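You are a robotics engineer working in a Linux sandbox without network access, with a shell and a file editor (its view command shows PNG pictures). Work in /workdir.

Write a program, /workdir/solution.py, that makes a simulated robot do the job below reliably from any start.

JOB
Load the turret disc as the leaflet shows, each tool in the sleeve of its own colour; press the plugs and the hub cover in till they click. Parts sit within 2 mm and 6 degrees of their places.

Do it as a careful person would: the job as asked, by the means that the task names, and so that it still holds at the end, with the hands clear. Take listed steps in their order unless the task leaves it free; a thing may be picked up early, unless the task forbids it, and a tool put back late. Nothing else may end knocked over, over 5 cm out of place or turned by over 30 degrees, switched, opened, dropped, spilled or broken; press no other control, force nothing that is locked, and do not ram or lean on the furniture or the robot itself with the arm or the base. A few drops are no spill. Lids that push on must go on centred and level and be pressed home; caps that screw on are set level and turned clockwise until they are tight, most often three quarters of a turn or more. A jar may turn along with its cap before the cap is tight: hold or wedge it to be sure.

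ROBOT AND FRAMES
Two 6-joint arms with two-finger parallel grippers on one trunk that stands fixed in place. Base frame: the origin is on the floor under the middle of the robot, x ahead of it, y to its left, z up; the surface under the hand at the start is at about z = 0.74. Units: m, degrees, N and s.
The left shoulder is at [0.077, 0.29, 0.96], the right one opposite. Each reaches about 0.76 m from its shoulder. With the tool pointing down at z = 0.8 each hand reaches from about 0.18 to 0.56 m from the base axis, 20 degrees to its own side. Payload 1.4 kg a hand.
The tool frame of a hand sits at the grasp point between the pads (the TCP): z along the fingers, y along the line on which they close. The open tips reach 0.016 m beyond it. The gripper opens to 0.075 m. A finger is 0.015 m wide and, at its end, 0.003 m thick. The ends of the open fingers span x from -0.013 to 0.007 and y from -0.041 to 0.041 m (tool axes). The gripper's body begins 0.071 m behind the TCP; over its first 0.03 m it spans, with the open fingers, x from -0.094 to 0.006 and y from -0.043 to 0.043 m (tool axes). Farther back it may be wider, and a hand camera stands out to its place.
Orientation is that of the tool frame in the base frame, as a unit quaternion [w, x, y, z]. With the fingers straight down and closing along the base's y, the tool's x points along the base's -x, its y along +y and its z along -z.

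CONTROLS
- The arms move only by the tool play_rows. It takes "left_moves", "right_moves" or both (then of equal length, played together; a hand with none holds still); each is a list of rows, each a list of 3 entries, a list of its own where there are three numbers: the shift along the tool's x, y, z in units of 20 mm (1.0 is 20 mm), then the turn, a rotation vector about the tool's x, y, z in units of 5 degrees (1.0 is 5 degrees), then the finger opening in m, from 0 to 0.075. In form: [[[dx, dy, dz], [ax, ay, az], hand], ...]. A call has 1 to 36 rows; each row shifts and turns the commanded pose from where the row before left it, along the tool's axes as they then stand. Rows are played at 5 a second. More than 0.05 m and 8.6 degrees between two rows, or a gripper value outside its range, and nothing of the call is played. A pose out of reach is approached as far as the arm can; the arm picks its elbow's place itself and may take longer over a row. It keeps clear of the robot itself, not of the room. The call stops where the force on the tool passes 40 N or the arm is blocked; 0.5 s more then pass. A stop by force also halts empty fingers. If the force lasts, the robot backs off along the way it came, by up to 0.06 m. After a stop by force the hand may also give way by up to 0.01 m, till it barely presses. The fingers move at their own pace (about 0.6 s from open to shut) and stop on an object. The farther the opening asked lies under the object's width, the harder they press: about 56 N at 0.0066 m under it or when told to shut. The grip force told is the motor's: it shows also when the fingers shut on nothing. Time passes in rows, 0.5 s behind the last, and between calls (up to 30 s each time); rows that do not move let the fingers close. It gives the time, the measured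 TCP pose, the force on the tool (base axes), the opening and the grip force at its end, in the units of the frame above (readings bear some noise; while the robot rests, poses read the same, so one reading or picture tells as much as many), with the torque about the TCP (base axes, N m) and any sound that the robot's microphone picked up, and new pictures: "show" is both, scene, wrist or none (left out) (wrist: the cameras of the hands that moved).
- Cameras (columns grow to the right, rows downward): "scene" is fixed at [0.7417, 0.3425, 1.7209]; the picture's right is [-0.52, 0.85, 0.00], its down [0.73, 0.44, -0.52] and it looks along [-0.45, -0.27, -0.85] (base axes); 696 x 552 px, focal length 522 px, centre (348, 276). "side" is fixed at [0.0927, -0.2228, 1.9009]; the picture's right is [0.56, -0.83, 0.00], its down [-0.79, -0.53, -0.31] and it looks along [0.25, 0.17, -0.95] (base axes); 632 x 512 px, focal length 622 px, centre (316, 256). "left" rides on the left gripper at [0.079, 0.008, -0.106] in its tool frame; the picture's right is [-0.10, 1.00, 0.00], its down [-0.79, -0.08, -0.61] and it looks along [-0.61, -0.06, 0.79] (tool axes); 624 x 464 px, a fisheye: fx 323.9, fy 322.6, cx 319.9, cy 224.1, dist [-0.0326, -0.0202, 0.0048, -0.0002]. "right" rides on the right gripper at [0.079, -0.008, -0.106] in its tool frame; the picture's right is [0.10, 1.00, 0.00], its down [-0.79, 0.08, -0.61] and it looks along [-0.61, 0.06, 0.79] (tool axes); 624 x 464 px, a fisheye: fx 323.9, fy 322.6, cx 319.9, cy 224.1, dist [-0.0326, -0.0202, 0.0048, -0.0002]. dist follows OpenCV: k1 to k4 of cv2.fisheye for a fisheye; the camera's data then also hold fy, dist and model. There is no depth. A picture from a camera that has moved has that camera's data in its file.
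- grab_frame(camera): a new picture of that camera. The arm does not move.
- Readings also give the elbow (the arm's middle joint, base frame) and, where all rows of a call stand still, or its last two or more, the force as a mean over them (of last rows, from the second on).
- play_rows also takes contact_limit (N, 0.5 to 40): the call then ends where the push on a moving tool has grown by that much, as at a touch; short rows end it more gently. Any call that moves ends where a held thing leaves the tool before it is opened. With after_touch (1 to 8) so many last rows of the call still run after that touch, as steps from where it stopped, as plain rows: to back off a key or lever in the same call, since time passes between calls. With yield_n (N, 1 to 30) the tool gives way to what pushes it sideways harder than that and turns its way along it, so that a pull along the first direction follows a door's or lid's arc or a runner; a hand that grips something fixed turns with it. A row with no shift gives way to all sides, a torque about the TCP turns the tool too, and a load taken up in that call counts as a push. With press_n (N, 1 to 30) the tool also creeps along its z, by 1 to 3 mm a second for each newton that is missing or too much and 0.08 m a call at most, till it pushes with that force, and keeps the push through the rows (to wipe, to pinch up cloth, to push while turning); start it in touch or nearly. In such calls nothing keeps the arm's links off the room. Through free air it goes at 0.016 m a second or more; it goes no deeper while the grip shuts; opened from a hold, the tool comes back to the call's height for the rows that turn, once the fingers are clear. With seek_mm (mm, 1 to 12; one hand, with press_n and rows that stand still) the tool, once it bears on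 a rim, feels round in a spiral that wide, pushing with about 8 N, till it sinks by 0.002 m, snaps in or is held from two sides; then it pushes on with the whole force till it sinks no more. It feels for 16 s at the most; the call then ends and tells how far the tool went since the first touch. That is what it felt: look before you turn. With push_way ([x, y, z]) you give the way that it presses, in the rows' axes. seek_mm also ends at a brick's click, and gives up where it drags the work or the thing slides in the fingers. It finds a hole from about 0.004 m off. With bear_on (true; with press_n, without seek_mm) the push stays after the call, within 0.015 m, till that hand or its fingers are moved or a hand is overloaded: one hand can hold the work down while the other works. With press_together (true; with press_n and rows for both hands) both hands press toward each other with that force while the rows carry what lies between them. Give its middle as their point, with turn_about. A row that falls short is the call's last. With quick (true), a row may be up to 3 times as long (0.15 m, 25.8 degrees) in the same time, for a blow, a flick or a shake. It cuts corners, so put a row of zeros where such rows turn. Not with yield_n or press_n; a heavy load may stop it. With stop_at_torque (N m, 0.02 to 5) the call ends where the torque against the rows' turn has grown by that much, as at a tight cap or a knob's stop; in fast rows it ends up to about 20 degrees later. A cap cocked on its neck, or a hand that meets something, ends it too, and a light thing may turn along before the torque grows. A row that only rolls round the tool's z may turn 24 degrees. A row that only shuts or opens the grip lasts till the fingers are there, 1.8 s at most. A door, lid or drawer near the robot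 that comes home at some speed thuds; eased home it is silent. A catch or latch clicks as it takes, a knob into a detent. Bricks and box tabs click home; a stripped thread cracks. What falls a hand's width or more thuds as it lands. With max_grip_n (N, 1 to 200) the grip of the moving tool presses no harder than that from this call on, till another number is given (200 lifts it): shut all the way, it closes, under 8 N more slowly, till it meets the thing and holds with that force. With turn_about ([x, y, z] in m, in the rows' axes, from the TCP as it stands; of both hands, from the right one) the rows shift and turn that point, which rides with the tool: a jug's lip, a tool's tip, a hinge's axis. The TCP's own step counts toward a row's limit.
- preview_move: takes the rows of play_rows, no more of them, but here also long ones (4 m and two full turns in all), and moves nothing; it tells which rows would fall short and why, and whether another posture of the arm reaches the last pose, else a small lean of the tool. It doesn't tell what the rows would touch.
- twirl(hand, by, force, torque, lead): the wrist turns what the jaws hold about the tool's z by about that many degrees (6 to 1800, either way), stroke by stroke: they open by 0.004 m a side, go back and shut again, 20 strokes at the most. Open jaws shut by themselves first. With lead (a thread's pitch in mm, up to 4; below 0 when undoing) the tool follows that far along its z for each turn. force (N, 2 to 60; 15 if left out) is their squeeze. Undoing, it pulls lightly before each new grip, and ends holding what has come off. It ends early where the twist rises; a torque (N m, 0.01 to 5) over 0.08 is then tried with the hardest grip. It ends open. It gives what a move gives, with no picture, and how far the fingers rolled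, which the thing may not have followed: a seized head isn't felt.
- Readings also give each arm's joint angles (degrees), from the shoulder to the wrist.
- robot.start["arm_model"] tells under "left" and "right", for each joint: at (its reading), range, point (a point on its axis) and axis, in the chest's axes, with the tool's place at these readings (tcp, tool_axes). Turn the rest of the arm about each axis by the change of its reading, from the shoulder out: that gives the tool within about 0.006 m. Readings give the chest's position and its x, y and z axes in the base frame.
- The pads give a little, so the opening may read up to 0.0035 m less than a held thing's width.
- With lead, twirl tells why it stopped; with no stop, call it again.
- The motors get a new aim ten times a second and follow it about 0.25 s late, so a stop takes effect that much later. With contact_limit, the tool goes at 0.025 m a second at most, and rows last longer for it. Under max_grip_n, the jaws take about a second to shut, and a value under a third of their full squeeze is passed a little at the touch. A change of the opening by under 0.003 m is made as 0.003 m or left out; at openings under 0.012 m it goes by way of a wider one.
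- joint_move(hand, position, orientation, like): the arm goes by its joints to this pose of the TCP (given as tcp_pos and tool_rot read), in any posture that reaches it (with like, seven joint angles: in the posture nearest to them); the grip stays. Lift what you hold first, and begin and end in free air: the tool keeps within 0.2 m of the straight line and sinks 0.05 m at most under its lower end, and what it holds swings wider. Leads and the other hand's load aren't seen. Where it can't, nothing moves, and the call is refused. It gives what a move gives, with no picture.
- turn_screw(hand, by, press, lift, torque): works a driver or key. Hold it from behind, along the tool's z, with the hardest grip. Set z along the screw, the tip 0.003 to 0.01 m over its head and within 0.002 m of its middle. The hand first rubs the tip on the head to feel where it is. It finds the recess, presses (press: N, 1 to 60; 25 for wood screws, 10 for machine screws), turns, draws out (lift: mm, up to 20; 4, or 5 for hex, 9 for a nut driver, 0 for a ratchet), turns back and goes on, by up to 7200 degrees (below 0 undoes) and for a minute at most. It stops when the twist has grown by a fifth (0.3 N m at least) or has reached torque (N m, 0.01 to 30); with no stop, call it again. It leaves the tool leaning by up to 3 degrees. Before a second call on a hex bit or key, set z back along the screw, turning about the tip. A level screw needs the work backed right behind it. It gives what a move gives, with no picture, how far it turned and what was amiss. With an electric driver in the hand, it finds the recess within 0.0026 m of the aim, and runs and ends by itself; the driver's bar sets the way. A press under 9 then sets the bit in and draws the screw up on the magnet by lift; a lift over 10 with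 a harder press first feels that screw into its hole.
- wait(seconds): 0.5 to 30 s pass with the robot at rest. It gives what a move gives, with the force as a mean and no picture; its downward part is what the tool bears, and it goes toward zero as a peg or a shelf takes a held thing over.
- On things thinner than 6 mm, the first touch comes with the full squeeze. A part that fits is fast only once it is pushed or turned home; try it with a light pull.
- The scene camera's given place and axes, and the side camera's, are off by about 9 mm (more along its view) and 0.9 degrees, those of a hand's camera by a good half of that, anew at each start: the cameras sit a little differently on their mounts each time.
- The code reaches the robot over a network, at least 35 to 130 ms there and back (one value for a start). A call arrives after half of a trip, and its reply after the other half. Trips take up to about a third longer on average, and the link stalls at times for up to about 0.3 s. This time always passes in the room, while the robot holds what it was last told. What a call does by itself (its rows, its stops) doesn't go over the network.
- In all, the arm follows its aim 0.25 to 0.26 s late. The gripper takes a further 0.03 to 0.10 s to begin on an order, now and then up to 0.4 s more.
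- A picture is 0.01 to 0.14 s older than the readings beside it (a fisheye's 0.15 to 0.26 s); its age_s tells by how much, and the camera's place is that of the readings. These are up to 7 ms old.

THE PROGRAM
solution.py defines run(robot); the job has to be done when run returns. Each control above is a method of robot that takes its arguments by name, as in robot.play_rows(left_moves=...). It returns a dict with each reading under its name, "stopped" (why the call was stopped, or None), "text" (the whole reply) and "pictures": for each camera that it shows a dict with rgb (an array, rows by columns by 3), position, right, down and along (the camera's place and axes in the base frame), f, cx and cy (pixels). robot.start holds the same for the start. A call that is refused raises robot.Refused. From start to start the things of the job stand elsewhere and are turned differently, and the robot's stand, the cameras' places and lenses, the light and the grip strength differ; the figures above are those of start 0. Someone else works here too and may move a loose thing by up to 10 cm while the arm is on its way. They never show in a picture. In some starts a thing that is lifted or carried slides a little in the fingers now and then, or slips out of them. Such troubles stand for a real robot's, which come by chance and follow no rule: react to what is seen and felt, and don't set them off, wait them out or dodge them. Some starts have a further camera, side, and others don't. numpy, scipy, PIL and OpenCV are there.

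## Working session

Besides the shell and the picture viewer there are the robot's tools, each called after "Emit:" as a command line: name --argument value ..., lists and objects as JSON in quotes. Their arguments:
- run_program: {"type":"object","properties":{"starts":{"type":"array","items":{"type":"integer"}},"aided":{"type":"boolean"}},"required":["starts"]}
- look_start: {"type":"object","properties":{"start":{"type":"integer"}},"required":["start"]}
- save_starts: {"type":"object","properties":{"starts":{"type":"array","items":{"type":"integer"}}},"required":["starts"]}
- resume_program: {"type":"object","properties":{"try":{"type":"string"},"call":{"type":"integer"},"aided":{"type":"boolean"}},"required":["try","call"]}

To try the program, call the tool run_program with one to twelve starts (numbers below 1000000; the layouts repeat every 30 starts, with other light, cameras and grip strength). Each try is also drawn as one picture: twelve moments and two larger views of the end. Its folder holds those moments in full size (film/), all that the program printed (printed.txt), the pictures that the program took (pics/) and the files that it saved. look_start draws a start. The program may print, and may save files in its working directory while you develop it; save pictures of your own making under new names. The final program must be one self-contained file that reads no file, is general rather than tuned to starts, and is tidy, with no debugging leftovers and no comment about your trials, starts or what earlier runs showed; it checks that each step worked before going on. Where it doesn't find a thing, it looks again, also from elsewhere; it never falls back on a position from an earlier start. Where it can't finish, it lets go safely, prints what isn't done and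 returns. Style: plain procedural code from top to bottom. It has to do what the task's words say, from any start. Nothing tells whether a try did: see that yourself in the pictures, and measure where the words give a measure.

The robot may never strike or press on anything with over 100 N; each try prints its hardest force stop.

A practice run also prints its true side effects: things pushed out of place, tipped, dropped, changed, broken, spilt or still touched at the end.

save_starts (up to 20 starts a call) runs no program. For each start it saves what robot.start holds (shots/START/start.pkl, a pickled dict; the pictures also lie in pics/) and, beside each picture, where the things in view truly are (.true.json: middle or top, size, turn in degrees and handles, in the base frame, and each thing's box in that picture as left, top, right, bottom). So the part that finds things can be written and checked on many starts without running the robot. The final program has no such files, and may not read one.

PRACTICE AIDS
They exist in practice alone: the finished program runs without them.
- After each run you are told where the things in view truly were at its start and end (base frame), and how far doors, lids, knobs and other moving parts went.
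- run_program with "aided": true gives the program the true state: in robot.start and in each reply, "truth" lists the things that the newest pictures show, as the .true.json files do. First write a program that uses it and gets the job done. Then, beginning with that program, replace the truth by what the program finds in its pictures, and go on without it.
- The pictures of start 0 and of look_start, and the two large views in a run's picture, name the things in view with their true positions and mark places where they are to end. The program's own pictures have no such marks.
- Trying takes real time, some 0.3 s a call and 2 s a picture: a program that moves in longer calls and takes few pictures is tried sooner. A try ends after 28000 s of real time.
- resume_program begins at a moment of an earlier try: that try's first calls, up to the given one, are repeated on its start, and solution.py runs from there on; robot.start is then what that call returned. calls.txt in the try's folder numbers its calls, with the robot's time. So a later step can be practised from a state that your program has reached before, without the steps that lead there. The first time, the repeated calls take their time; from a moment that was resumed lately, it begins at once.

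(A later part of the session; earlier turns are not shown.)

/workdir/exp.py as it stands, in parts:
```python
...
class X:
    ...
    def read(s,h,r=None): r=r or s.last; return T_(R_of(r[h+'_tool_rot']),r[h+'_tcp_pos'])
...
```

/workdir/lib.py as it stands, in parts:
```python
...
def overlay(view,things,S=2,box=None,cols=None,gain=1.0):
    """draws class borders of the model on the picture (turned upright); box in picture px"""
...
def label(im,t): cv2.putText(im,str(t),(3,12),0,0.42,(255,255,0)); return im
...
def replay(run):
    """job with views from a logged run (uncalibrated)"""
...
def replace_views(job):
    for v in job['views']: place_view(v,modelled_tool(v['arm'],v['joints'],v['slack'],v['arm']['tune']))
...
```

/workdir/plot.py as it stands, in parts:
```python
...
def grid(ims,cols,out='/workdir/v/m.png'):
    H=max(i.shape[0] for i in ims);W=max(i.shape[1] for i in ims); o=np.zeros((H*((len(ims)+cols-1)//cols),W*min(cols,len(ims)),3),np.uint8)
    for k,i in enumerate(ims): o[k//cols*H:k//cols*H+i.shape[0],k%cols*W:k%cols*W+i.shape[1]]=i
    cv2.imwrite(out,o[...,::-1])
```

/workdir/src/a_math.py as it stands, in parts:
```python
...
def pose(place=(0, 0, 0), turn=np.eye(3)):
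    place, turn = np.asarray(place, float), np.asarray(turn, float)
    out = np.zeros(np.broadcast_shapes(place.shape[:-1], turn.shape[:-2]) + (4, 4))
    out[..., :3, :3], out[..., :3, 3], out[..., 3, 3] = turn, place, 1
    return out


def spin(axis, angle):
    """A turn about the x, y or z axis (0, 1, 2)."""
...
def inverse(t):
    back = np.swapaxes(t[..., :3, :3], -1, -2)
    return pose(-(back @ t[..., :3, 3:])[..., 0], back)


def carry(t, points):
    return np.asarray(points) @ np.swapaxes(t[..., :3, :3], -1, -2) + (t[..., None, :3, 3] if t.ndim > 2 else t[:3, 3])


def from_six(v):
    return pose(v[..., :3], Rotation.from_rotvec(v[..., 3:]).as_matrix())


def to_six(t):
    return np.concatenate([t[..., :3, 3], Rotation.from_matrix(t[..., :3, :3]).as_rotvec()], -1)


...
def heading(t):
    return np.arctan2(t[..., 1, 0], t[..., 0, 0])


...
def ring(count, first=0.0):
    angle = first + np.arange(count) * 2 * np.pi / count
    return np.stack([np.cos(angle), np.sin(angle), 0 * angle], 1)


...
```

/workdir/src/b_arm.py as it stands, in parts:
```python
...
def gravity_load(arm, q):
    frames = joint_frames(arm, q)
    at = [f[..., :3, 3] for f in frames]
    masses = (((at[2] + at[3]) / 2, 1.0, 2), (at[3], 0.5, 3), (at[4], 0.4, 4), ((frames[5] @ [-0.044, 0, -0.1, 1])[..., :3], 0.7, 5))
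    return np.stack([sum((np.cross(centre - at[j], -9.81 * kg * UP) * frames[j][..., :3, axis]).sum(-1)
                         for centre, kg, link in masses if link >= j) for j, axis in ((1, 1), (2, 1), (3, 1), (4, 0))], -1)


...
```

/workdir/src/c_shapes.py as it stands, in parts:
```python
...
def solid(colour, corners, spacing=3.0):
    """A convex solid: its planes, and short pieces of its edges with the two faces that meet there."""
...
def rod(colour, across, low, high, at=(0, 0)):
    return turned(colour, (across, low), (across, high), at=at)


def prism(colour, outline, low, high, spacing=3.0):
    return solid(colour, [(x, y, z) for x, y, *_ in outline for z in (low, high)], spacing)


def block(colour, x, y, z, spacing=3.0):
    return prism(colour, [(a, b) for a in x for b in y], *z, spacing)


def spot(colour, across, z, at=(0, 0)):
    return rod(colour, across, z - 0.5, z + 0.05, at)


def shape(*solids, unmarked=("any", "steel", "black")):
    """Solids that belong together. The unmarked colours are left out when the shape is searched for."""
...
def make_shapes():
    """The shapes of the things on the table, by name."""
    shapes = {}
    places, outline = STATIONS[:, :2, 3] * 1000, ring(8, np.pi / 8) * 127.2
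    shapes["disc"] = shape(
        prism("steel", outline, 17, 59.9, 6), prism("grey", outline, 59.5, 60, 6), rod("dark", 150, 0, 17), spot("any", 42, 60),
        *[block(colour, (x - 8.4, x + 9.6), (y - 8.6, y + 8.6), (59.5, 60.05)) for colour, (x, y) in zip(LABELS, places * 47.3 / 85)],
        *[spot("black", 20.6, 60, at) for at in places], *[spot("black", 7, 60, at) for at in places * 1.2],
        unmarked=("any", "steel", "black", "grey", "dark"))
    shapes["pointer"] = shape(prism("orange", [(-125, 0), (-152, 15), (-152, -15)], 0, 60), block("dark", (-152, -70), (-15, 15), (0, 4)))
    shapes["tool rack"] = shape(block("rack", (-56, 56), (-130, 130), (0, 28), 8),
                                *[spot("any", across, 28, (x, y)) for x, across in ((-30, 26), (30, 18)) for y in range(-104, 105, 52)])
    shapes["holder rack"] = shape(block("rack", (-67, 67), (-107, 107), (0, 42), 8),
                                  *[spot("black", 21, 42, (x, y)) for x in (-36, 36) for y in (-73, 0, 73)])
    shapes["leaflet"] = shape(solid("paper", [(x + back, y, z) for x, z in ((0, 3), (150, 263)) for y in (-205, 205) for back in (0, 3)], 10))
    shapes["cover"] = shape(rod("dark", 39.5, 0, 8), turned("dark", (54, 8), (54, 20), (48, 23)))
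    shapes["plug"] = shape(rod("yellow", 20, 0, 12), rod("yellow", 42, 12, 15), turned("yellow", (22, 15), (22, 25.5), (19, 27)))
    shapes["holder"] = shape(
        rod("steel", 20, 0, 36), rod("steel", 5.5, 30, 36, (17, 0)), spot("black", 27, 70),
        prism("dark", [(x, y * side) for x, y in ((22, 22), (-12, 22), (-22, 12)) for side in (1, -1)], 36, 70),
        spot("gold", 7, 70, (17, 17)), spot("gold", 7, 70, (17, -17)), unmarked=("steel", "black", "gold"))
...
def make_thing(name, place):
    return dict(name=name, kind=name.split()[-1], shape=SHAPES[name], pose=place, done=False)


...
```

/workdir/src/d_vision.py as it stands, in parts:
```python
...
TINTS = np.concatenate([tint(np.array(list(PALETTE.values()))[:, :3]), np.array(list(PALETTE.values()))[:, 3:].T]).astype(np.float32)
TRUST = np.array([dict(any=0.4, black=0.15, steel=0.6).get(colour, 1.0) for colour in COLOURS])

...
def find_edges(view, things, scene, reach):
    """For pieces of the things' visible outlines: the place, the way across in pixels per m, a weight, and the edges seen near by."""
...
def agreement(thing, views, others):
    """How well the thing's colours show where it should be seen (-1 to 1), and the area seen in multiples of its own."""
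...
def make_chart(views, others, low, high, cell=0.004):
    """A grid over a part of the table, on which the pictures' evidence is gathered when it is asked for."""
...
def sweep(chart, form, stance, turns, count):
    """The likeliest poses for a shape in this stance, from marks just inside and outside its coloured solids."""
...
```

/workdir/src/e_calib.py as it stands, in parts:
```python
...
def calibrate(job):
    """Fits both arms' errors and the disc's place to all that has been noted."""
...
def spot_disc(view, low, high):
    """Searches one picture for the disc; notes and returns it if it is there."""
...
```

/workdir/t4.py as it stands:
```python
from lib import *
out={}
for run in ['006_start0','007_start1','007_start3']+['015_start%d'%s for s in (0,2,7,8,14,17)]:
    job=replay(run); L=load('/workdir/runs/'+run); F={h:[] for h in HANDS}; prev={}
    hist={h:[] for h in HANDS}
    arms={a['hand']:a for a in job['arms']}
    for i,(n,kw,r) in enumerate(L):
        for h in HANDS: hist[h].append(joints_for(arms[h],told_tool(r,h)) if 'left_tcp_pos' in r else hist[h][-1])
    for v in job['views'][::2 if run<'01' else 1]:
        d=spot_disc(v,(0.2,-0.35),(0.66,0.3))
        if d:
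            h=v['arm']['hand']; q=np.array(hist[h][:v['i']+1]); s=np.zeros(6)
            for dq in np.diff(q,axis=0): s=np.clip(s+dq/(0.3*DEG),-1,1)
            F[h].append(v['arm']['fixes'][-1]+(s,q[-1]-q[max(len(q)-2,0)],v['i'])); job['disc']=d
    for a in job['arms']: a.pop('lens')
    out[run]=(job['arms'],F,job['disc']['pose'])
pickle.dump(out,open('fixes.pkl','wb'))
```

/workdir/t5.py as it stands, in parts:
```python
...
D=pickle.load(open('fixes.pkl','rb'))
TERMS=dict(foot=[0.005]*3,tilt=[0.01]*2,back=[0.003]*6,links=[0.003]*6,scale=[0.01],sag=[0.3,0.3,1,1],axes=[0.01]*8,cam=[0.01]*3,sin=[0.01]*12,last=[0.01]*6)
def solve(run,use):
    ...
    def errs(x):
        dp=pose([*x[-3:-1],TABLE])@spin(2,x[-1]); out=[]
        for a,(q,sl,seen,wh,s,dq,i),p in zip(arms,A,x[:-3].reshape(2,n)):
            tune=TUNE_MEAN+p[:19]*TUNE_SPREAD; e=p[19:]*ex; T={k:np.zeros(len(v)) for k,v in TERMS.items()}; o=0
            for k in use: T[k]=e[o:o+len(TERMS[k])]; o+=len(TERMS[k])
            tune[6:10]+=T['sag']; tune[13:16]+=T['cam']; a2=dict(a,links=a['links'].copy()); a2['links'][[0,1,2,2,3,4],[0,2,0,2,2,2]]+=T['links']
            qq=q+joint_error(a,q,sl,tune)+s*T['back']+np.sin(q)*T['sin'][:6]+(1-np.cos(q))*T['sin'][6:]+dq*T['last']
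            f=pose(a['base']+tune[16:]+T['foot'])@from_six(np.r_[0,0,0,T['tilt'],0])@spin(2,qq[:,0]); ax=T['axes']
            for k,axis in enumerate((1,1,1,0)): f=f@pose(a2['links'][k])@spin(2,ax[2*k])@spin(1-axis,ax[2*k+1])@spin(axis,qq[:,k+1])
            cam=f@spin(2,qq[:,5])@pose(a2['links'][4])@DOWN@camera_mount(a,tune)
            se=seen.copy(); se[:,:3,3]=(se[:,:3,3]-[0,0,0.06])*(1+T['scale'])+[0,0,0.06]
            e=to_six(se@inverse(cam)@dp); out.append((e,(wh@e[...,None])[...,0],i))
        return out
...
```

```bash
cd /workdir; cat > t6.py <<'E'
from t5 import *
for run in D:
    E,p,ex=solve(run,('tilt',)); e=np.concatenate([x[0] for x in E]); print(run,'tilt',(p[:,19:]*ex/DEG).ravel(),'rms',np.sqrt((e[:,:3]**2).mean(0))*1000,np.sqrt((e[:,3:]**2).mean(0))/DEG)
for k in TERMS:
    if k!='tilt': print('%-10s'%k,' '.join('%5.2f'%np.sqrt((np.concatenate([w for e,w,i in solve(run,('tilt',k))[0]])**2).mean()) for run in D))
for run in list(D)[:3]:
    E,p,ex=solve(run,('tilt','back','scale')); print(run,'back',p[:,21:27]*ex[2:8]/DEG,'scale',p[:,27]*ex[8])
E
python t6.py
```

```text
006_start0 tilt [ 0.258 -0.832 -0.081 -0.484] rms [0.7   0.849 0.728] [0.186 0.157 0.135]
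007_start1 tilt [ 0.031 -0.288 -0.505 -0.562] rms [0.579 0.623 0.607] [0.176 0.117 0.114]
007_start3 tilt [ 0.198  0.484 -0.291 -0.343] rms [0.741 0.628 0.41 ] [0.134 0.151 0.131]
015_start0 tilt [-0.004 -0.9   -0.212 -0.437] rms [0.494 0.77  0.744] [0.25  0.217 0.166]
015_start2 tilt [-0.197 -0.621 -0.477 -0.25 ] rms [0.266 0.736 0.727] [0.215 0.143 0.156]
015_start7 tilt [-0.077 -0.847 -0.629 -0.361] rms [0.666 0.682 0.707] [0.226 0.22  0.24 ]
015_start8 tilt [-0.082 -1.005 -0.061 -0.819] rms [0.402 0.841 0.857] [0.396 0.21  0.142]
015_start14 tilt [ 0.121 -0.704 -0.231 -0.644] rms [0.393 0.435 0.481] [0.17  0.162 0.081]
015_start17 tilt [ 0.521 -0.472 -0.118 -0.857] rms [0.856 0.6   0.606] [0.241 0.356 0.288]
foot        1.23  0.98  0.97  1.10  0.88  1.04  1.08  0.77  0.99
back        1.18  0.97  0.93  1.11  0.85  0.91  1.06  0.82  0.89
links       1.19  0.91  0.93  1.07  0.87  1.02  0.96  0.67  0.98
scale       1.21  0.97  0.94  1.10  0.91  1.05  0.98  0.72  0.99
sag         1.23  0.98  0.97  1.12  0.89  1.02  1.10  0.81  0.98
axes        1.22  0.95  0.92  1.06  0.86  1.04  1.05  0.76  0.96
cam         1.23  0.98  0.97  1.13  0.91  1.06  1.11  0.85  0.99
sin         1.10  0.91  0.89  1.08  0.83  0.95  1.06  0.78  0.91
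last        1.16  0.96  0.92  0.96  0.84  0.94  0.99  0.74  0.95
006_start0 back [[-0.02  -0.014 -0.007 -0.012 -0.06  -0.015]
 [ 0.022 -0.014 -0.008 -0.001 -0.066 -0.045]] scale [0.007 0.005]
007_start1 back [[ 0.013 -0.021 -0.     0.001 -0.018  0.014]
 [-0.008 -0.008  0.003  0.007 -0.032 -0.012]] scale [0.001 0.004]
007_start3 back [[ 0.033 -0.004  0.003  0.003 -0.028  0.009]
 [-0.004 -0.012 -0.003 -0.005 -0.038 -0.02 ]] scale [0.003 0.004]
```

```bash
cd /workdir; cat > shapefit.py <<'E'
from lib import *
from scipy.spatial import cKDTree
def shapefit(build,p,sig,groups,iters=3,reach=3,soft=0.8):
    """build(p)-> dict key->shape. groups: list of dict(things=[thing with 'key'], views, others, spread, frame?)"""
    names=list(p); p=dict(p); p0=dict(p)
    for it in range(iters):
        S=build(p); D={}
        for n in names:
            S2=build({**p,n:p[n]+0.01})
            for k in S:
                j=cKDTree(S2[k]['points']).query(S[k]['points'])[1]; d=(S2[k]['points'][j]-S[k]['points'])/0.01
                d[np.linalg.norm(d,axis=1)>0.005]=0; D[n,k]=d
        trees={k:cKDTree(S[k]['points']) for k in S}; H=np.diag([1/sig.get(n,3.0)**2 for n in names]); b=H@np.array([p0[n]-p[n] for n in names]); ss=sw=0
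        for g in groups:
            for t in g['things']: t['shape']=S[t['key']]
            if 'start' in g:
                for t,s in zip(g['things'],g['start']): t['pose']=s
            else: g['start']=[t['pose'] for t in g['things']]
            fr=g.get('frame',g['start'][0]); g['res']=fit(g['things'],g['views'],g['others'],g['spread'],g.get('reach',reach),fr,soft)
            mv=g['things'][0]['pose']@inverse(g['start'][0]); g['moved']=to_six(inverse(fr)@mv@fr); fr=mv@fr; R=[];Y=[];Wt=[]
            for v in g['views']:
                f=find_edges(v,g['things'],[t for t in g['others']+v['hand'] if not any(t is u for u in g['things'])],3)
                if not f: continue
                P,a,w,off,sc=f; near=sc*np.exp(-0.5*(off/soft/1.3)**2); J=np.zeros((len(P),len(names)))
                for t in g['things']:
                    dist,j=trees[t['key']].query(carry(inverse(t['pose']),P)); m=dist<1e-7
                    for c,n in enumerate(names): J[m,c]=((D[n,t['key']][j[m]]@t['pose'][:3,:3].T)*a[m]).sum(1)
                al=a@fr[:3,:3]; R.append(np.c_[J,al,np.cross(carry(inverse(fr),P),al)]); Y.append((near*off).sum(1)/(near.sum(1)+1e-9)); Wt.append(w*near.sum(1)/(near.sum(1)+0.15))
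            if not R: continue
            R,Y,Wt=map(np.concatenate,(R,Y,Wt)); A=(R.T*Wt)@R; y=(R.T*Wt)@Y; n=len(names); pr=np.diag(1/np.square(g['spread'])); A[n:,n:]+=pr; y[n:]-=pr@g['moved']
            K=A[:n,n:]@np.linalg.inv(A[n:,n:]); H=H+A[:n,:n]-K@A[n:,:n]; b=b+y[:n]-K@y[n:]; ss+=Wt@Y**2; sw+=Wt.sum()
        d=np.linalg.solve(H,b)
        for n,x in zip(names,d): p[n]+=x
        print('rms %.3f share %.3f'%(np.sqrt(ss/sw),np.mean([g['res']['share'] for g in groups])),' '.join('%s=%.2f'%(n,p[n])+('(%.2f)'%s if it==iters-1 else '') for n,s in zip(names,np.sqrt(np.diag(np.linalg.inv(H))))) if it in (0,iters-1) else '')
    return p
E
cat > t7.py <<'E'
from shapefit import *
G=[]
for run,st in [('007_start1',9),('007_start3',9),('006_start0',9)]+[('015_start%d'%s,1) for s in (0,2,7,8,14,17)]:
    job=replay(run)
    for v in job['views'][::st]:
        d=spot_disc(v,(0.2,-0.35),(0.66,0.3))
        if d: G.append(dict(things=[dict(d,key='d')],views=[v],others=ROOM[1:]+[dict(ROOM[0],pose=d['pose'])][:0]+ROOM[:1],spread=[0.02]*3+[4*DEG]*3))
print(len(G))
def build(p):
    places,outline=STATIONS[:,:2,3]*1000,ring(8,np.pi/8)
    return dict(d=shape(prism('steel',outline*p['R2'],p['low'],59,6),prism('grey',outline*p['R'],59.5,60,6),rod('dark',150,0,p['low']),spot('any',p['hub'],60),
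      *[block(c,(x+p['x0'],x+p['x1']),(y-p['hy'],y+p['hy']),(59.5,60+p['lz'])) for c,(x,y) in zip(LABELS,places*p['ring']/85)],
      *[spot('black',p['bore'],60+p['bz'],at) for at in places],*[spot('black',p['pin'],60+p['bz'],at*p['pr']/85) for at in places]))
TRUST[COLOURS.index('black')]=1
p=shapefit(build,dict(R=127.2,R2=127.2,low=17,hub=42,x0=-8.4,x1=9.6,hy=8.6,lz=0.3,ring=47.3,bore=20.6,bz=0.2,pin=7,pr=102),dict(),G,4)
E
python t7.py
```

```text
131
rms 0.471 share 0.791 R=127.24 R2=127.15 low=17.87 hub=40.97 x0=-8.65 x1=9.32 hy=8.40 lz=0.70 ring=47.04 bore=20.15 bz=-0.13 pin=5.99 pr=102.01
rms 0.414 share 0.790 
rms 0.489 share 0.789 
rms 0.414 share 0.790 R=128.38(0.56) R2=128.27(0.56) low=17.68(0.19) hub=41.08(0.19) x0=-8.72(0.05) x1=9.41(0.05) hy=8.48(0.04) lz=0.70(0.03) ring=47.46(0.21) bore=20.60(3.00) bz=0.20(3.00) pin=7.00(3.00) pr=102.00(3.00)
```

```bash
cd /workdir; sed -i "s/60+p\['bz'\]/60/g; s/,bz=0.2//; s/lz=0.3/lz=0.6/; s/G,4)/G,3)/" t7.py; python t7.py
```

```text
131
rms 0.464 share 0.792 R=127.28 R2=127.15 low=17.92 hub=40.94 x0=-8.62 x1=9.33 hy=8.38 lz=0.87 ring=47.05 bore=20.22 pin=6.07 pr=102.01
rms 0.417 share 0.798 
rms 0.416 share 0.798 R=127.32(0.02) R2=127.18(0.03) low=18.10(0.07) hub=40.65(0.06) x0=-8.63(0.02) x1=9.30(0.02) hy=8.37(0.01) lz=0.92(0.02) ring=47.03(0.01) bore=20.19(0.02) pin=5.98(0.03) pr=102.02(0.03)
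```

```bash
cd /workdir; python - <<'E'
s=open('src/c_shapes.py').read()
s=s.replace('* 127.2','* 127.3').replace('prism("steel", outline, 17, 59.9, 6)','prism("steel", outline, 18, 59.9, 6)').replace('rod("dark", 150, 0, 17), spot("any", 42, 60)','rod("dark", 150, 0, 18), spot("any", 40.7, 60)')
s=s.replace('(x - 8.4, x + 9.6), (y - 8.6, y + 8.6), (59.5, 60.05)','(x - 8.6, x + 9.3), (y - 8.4, y + 8.4), (59.5, 60.9)').replace('places * 47.3 / 85','places * 47 / 85').replace('spot("black", 20.6, 60, at)','spot("black", 20.2, 60, at)').replace('spot("black", 7, 60, at)','spot("black", 6, 60, at)')
open('src/c_shapes.py','w').write(s)
s=open('src/d_vision.py').read().replace('black=0.15','black=0.4'); open('src/d_vision.py','w').write(s)
E
python t4.py; cat > t6.py <<'E'
from t5 import *
for run in D:
    E,p,ex=solve(run,('tilt',)); e=np.concatenate([x[0] for x in E]); print(run,'tilt',(p[:,19:]*ex/DEG).ravel(),'rms',np.sqrt((e[:,:3]**2).mean(0))*1000,np.sqrt((e[:,3:]**2).mean(0))/DEG)
for k in [(),('tilt',),('tilt','scale'),('tilt','last'),('tilt','back'),('tilt','sin')]:
    print('%-10s'%'+'.join(k),' '.join('%5.2f'%np.sqrt((np.concatenate([w for e,w,i in solve(run,k)[0]])**2).mean()) for run in D))
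for run in list(D)[:3]:
    E,p,ex=solve(run,('tilt','scale')); print(run,'scale',p[:,21]*ex[2],'sag',(TUNE_MEAN+p[:,:19]*TUNE_SPREAD)[:,6:10].ravel())
E
python t6.py
```

```text
006_start0 tilt [ 0.24  -0.89  -0.062 -0.647] rms [0.681 0.812 0.642] [0.14  0.136 0.11 ]
007_start1 tilt [ 0.062 -0.467 -0.474 -0.651] rms [0.546 0.559 0.534] [0.114 0.11  0.096]
007_start3 tilt [ 0.194  0.307 -0.245 -0.487] rms [0.66  0.54  0.359] [0.091 0.119 0.092]
015_start0 tilt [ 0.012 -0.943 -0.261 -0.558] rms [0.438 0.656 0.551] [0.148 0.18  0.127]
015_start2 tilt [-0.167 -0.709 -0.532 -0.345] rms [0.304 0.625 0.654] [0.15  0.144 0.136]
015_start7 tilt [-0.11  -0.915 -0.62  -0.5  ] rms [0.626 0.508 0.493] [0.154 0.131 0.195]
015_start8 tilt [ 0.135 -0.939 -0.063 -0.888] rms [0.381 0.614 0.726] [0.288 0.108 0.103]
015_start14 tilt [ 0.23  -0.761 -0.174 -0.75 ] rms [0.453 0.356 0.377] [0.105 0.125 0.065]
015_start17 tilt [ 0.369 -0.504 -0.113 -0.924] rms [0.773 0.537 0.577] [0.173 0.25  0.221]
            1.49  1.29  0.93  1.65  1.33  1.72  1.71  1.56  1.55
tilt        1.11  0.85  0.79  0.91  0.80  0.92  0.87  0.70  0.87
tilt+scale  1.11  0.84  0.77  0.90  0.80  0.91  0.78  0.59  0.87
tilt+last   1.04  0.82  0.73  0.73  0.73  0.74  0.74  0.57  0.81
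tilt+back   1.06  0.82  0.75  0.88  0.74  0.72  0.80  0.65  0.74
tilt+sin    1.00  0.79  0.72  0.85  0.70  0.76  0.81  0.61  0.76
006_start0 scale [0.004 0.004] sag [ 0.049 -0.154  0.859  2.339  0.064 -0.295  0.938  1.206]
007_start1 scale [-0.     0.003] sag [ 0.062 -0.107  0.819  2.008  0.067 -0.099  0.838  1.774]
007_start3 scale [0.003 0.002] sag [ 0.028 -0.113  1.403  1.881  0.048 -0.183  0.68   0.807]
```

```bash
cd /workdir; cat > t8.py <<'E'
from shapefit import *
G=[]; ims=[]
for s in (0,2,7,8,14,17):
    job=replay('015_start%d'%s); V=job['views']
    for v in V:
        d=spot_disc(v,(0.2,-0.35),(0.66,0.3)); v['fix']=d and inverse(d['pose'])@v['camera']
        if d: job['disc']=d
    calibrate(job); replace_views(job); disc=job['disc']; W=ROOM+[disc,make_thing('pointer',disc['pose'])]
    t=time.time(); chart=make_chart(V,W,(0.15,-0.75),(0.85,0.75),0.006)
    for name,turns in (('tool rack',np.arange(-90,90,5)),('holder rack',np.arange(-90,90,5)),('leaflet',np.arange(-30,31,4))):
        c=[make_thing(name,p) for p in sweep(chart,SHAPES[name],pose([0,0,TABLE]),turns*DEG,3)]
        for x in c: x['res']=fit([x],V,W,[0.02,0.02,1e-4,1e-4,1e-4,0.1],12,blur=1.5); x['score']=agreement(x,V,W)
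        b=max(c,key=lambda x:x['score'][0]+x['res']['share']); W.append(b)
        print(s,name,b['pose'][:2,3],'%.1f'%(heading(b['pose'])/DEG),['%.2f/%.2f'%(x['score'][0],x['res']['share']) for x in c],'%.1f'%(time.time()-t))
        for v in V:
            g=dict(things=[dict(b,key=name)],views=[v],others=W[:4],spread=[0.005]*3+[2*DEG]*3,reach=6,s=s)
            if fit([dict(b)],[v],W[:4],g['spread'])['amount']>40: G.append(g)
    for v in V: v['W']=W
    ims+=[label(overlay(v,W+v['hand'],1),s) for v in V if v['i']==17]
grid(ims,3)
def build(p):
    return {'tool rack':shape(block('rack',(-p['tx'],p['tx']),(-p['ty'],p['ty']),(0,p['th']),8)),
     'holder rack':shape(block('rack',(-p['hx'],p['hx']),(-p['hy'],p['hy']),(0,p['hh']),8),*[spot('black',p['hd'],p['hh'],(x*p['px'],y*p['py'])) for x in (-1,1) for y in (-1,0,1)]),
     'leaflet':shape(solid('paper',[(x+back,y,z) for x,z in ((0,3),(p['lx'],p['lz'])) for y in (-p['ly'],p['ly']) for back in (0,3)],10))}
p=shapefit(build,dict(tx=56,ty=130,th=28,hx=67,hy=107,hh=42,hd=21,px=36,py=73,lx=150,lz=263,ly=205),dict(ty=0.3,py=0.3),G,4,reach=5)
for name in ('tool rack','holder rack'):
    o=[]
    for g in G:
        v=g['views'][0]
        if g['things'][0]['key']==name and v['fix'] is not None and g['res']['amount']>70: T=v['fix']@inverse(v['camera'])@g['things'][0]['pose']; o.append([T[2,3]*1000,*(T[:2,2]/DEG)])
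    print(name,len(o),'z, normal xy rel. to disc',np.median(o,0),np.std(o,0))
E
python t8.py
```

```text
0 tool rack [ 0.412 -0.35 ] 0.3 ['0.81/0.64', '0.08/0.28', '0.22/0.38'] 1.8
0 holder rack [0.411 0.237] 0.0 ['0.79/0.79', '-0.13/0.36', '0.17/0.42'] 2.9
0 leaflet [ 0.583 -0.033] -4.4 ['0.51/0.71', '0.43/0.38', '0.45/0.42'] 4.1
2 tool rack [ 0.44  -0.351] -0.5 ['0.86/0.64', '-0.05/0.35', '0.16/0.39'] 1.9
2 holder rack [0.46  0.194] -4.3 ['0.69/0.71', '0.48/0.41', '0.38/0.39'] 3.0
2 leaflet [ 0.638 -0.121] 14.3 ['0.30/0.35', '0.40/0.75', '-0.77/0.23'] 4.2
7 tool rack [ 0.456 -0.394] 0.0 ['0.81/0.60', '0.07/0.38', '0.29/0.42'] 1.7
7 holder rack [0.426 0.197] -6.0 ['0.67/0.70', '0.04/0.29', '-0.10/0.30'] 2.7
7 leaflet [ 0.668 -0.075] -6.4 ['0.39/0.68', '-0.70/0.19', '0.33/0.40'] 3.8
8 tool rack [ 0.394 -0.238] -1.6 ['0.84/0.63', '0.29/0.37', '0.42/0.41'] 1.6
8 holder rack [0.376 0.28 ] 10.4 ['0.67/0.72', '0.46/0.55', '0.30/0.46'] 2.5
8 leaflet [0.587 0.033] 2.6 ['0.50/0.71', '0.41/0.37', '0.36/0.36'] 3.5
14 tool rack [ 0.403 -0.253] 0.6 ['0.82/0.64', '0.22/0.40', '0.43/0.41'] 1.7
14 holder rack [0.405 0.284] 1.5 ['0.55/0.72', '0.36/0.34', '0.33/0.47'] 2.6
14 leaflet [ 0.592 -0.049] 7.8 ['0.50/0.72', '0.42/0.37', '-0.39/0.37'] 3.7
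17 tool rack [ 0.431 -0.515] -3.1 ['0.84/0.62', '0.36/0.38', '0.04/0.40'] 1.6
17 holder rack [0.452 0.087] -0.4 ['0.80/0.78', '-0.13/0.38', '-0.17/0.32'] 2.5
17 leaflet [ 0.657 -0.205] -0.0 ['0.43/0.74', '0.34/0.45', '-0.57/0.27'] 3.5
rms 0.326 share 0.752 tx=56.66 ty=132.35 th=26.95 hx=67.73 hy=107.76 hh=41.23 hd=21.19 px=36.01 py=73.87 lx=151.93 lz=262.89 ly=207.87
rms 0.303 share 0.759 
rms 0.296 share 0.759 
rms 0.295 share 0.760 tx=56.79(0.11) ty=132.70(0.19) th=26.54(0.31) hx=67.77(0.10) hy=107.78(0.15) hh=41.12(0.17) hd=21.21(0.07) px=35.96(0.07) py=73.92(0.11) lx=151.13(1.14) lz=262.66(0.66) ly=209.84(0.29)
tool rack 32 z, normal xy rel. to disc [4.172 0.2   0.347] [1.94  0.396 0.312]
holder rack 43 z, normal xy rel. to disc [ 1.136  0.129 -0.078] [1.122 0.343 0.226]
```

View /workdir/v/m.png

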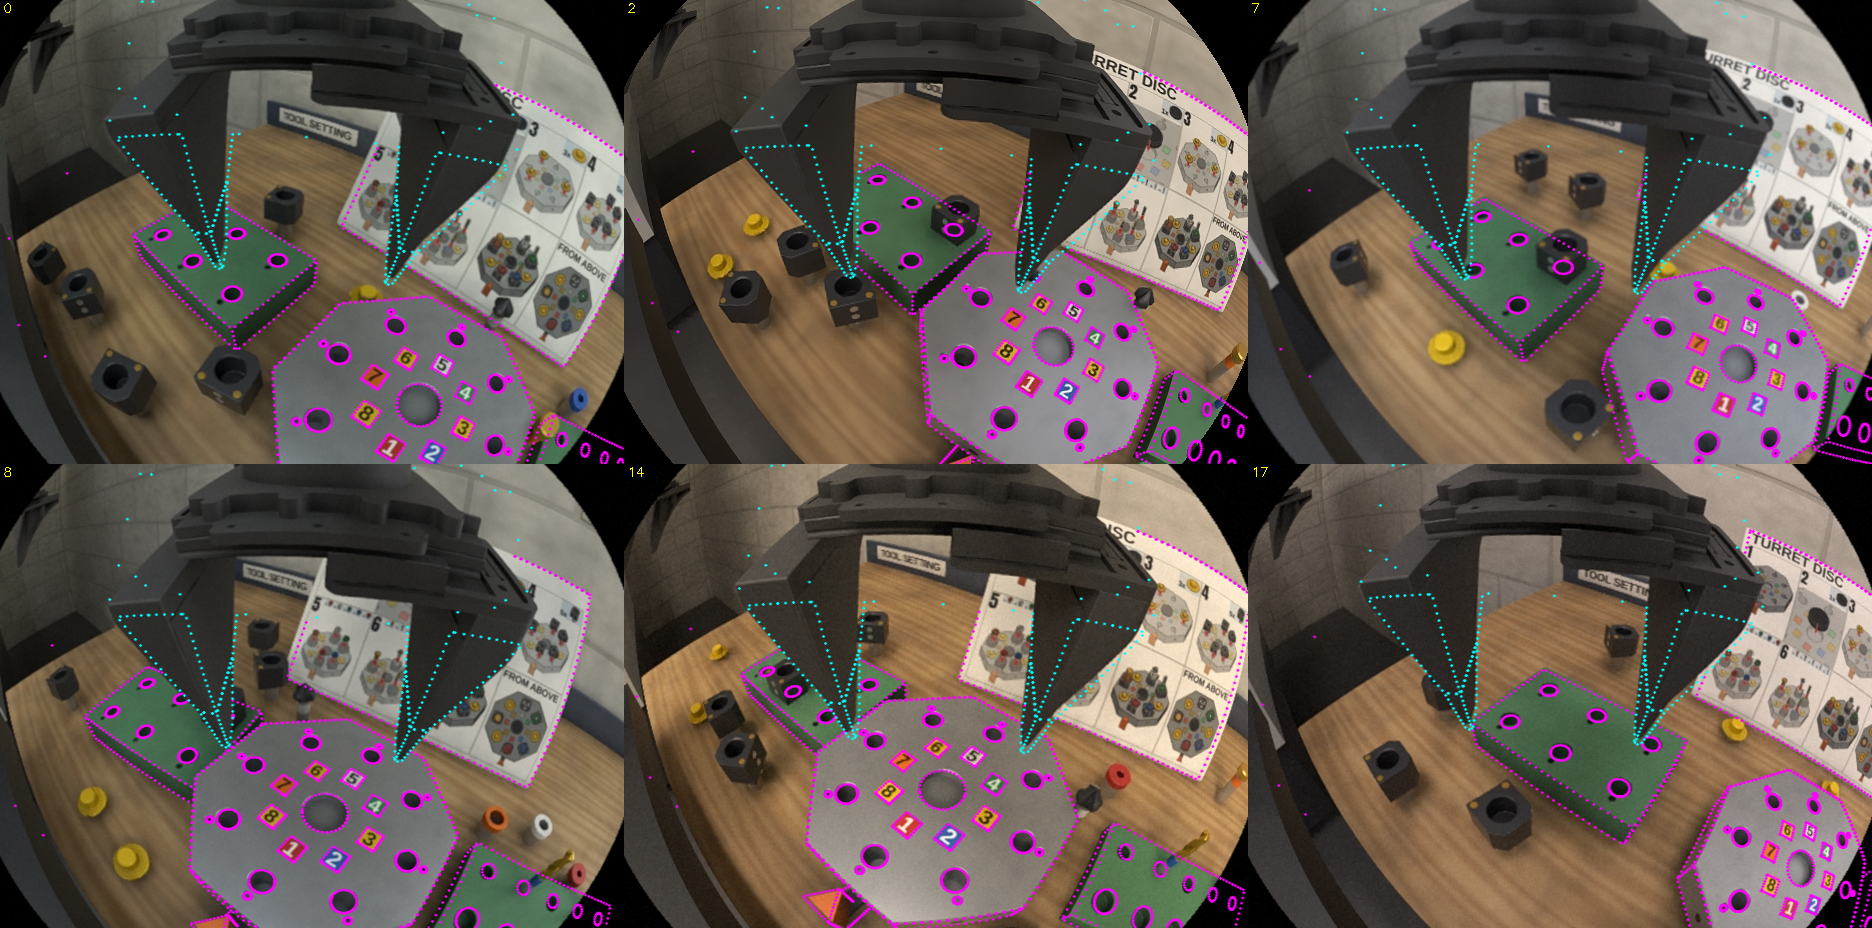

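```bash
cd /workdir; python - <<'E'
s=open('t5.py').read()
s=s.replace("last=[0.01]*6)","last=[0.01]*6,flex=[0.003]*2,roll=[0.01],j1sin=[0.01]*2,j2c=[0.01]*2)")
s=s.replace("from_six(np.r_[0,0,0,T['tilt'],0])@spin(2,qq[:,0]); ax","spin(0,T['tilt'][0]+T['flex'][0]*M*np.sin(q[:,0]))@spin(1,T['tilt'][1]+T['flex'][1]*M*np.cos(q[:,0]))@spin(2,qq[:,0]+T['j1sin'][0]*q[:,0])@spin(0,T['roll'][0])@spin(1,T['j2c'][0]*q[:,0]); ax")
s=s.replace("            qq=q+","            M=gravity_load(a,q)[:,0]; qq=q+")
open('t5.py','w').write(s)
E
cat > t6.py <<'E'
from t5 import *
for k in [('tilt',),('flex',),('roll',),('j2c',),('roll','j2c'),('tilt','flex'),('tilt','j1sin'),('tilt','roll','j1sin')]:
    R=[solve(run,k) for run in D]
    print('%-16s'%'+'.join(k),' '.join('%5.2f'%np.sqrt((np.concatenate([w for e,w,i in r[0]])**2).mean()) for r in R),np.mean([r[1][:,19:]*r[2]/DEG for r in R],0).ravel())
E
python t6.py
```

```text
tilt              1.11  0.85  0.79  0.91  0.80  0.92  0.87  0.70  0.87 [ 0.107 -0.647 -0.283 -0.639]
flex              1.28  0.93  0.81  1.02  1.00  1.23  1.07  0.92  1.26 [-0.064 -0.015 -0.081 -0.01 ]
roll              1.39  1.18  0.91  1.63  1.29  1.69  1.66  1.51  1.53 [ 0.348 -0.409]
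j2c               1.33  1.06  0.85  1.38  1.03  1.32  1.37  1.28  1.45 [-0.458 -0.     0.492  0.   ]
roll+j2c          1.19  0.89  0.80  1.33  0.97  1.24  1.30  1.20  1.42 [ 0.432 -0.479 -0.    -0.512  0.52  -0.   ]
tilt+flex         1.11  0.84  0.78  0.91  0.79  0.91  0.87  0.70  0.86 [ 0.058 -0.55  -0.032  0.017 -0.283 -0.637 -0.024  0.024]
tilt+j1sin        1.12  0.84  0.78  0.91  0.76  0.91  0.86  0.69  0.86 [ 0.107 -0.645  0.003  0.    -0.289 -0.638 -0.026 -0.   ]
tilt+roll+j1sin   1.12  0.84  0.78  0.90  0.76  0.89  0.85  0.66  0.85 [ 0.096 -0.643  0.12  -0.007  0.    -0.277 -0.635 -0.121 -0.042 -0.   ]
```

```bash
cd /workdir && ls && wc -l src/*.py lib.py shapefit.py
```

```text
__pycache__
cal.pkl
calv.pkl
dfit.py
exp.py
fixes.pkl
kin.py
lib.py
meas.py
mont.py
oldcal.py
pics
plot.py
rb.py
runs
sh.py
shapefit.py
shots
solution.py
src
start0
stiff.py
t1.py
t2.py
t3.py
t4.py
t5.py
t6.py
t7.py
t8.py
v
vis.py
  119 src/a_math.py
  130 src/b_arm.py
  144 src/c_shapes.py
  189 src/d_vision.py
   72 src/e_calib.py
   57 lib.py
   35 shapefit.py
  746 total
```

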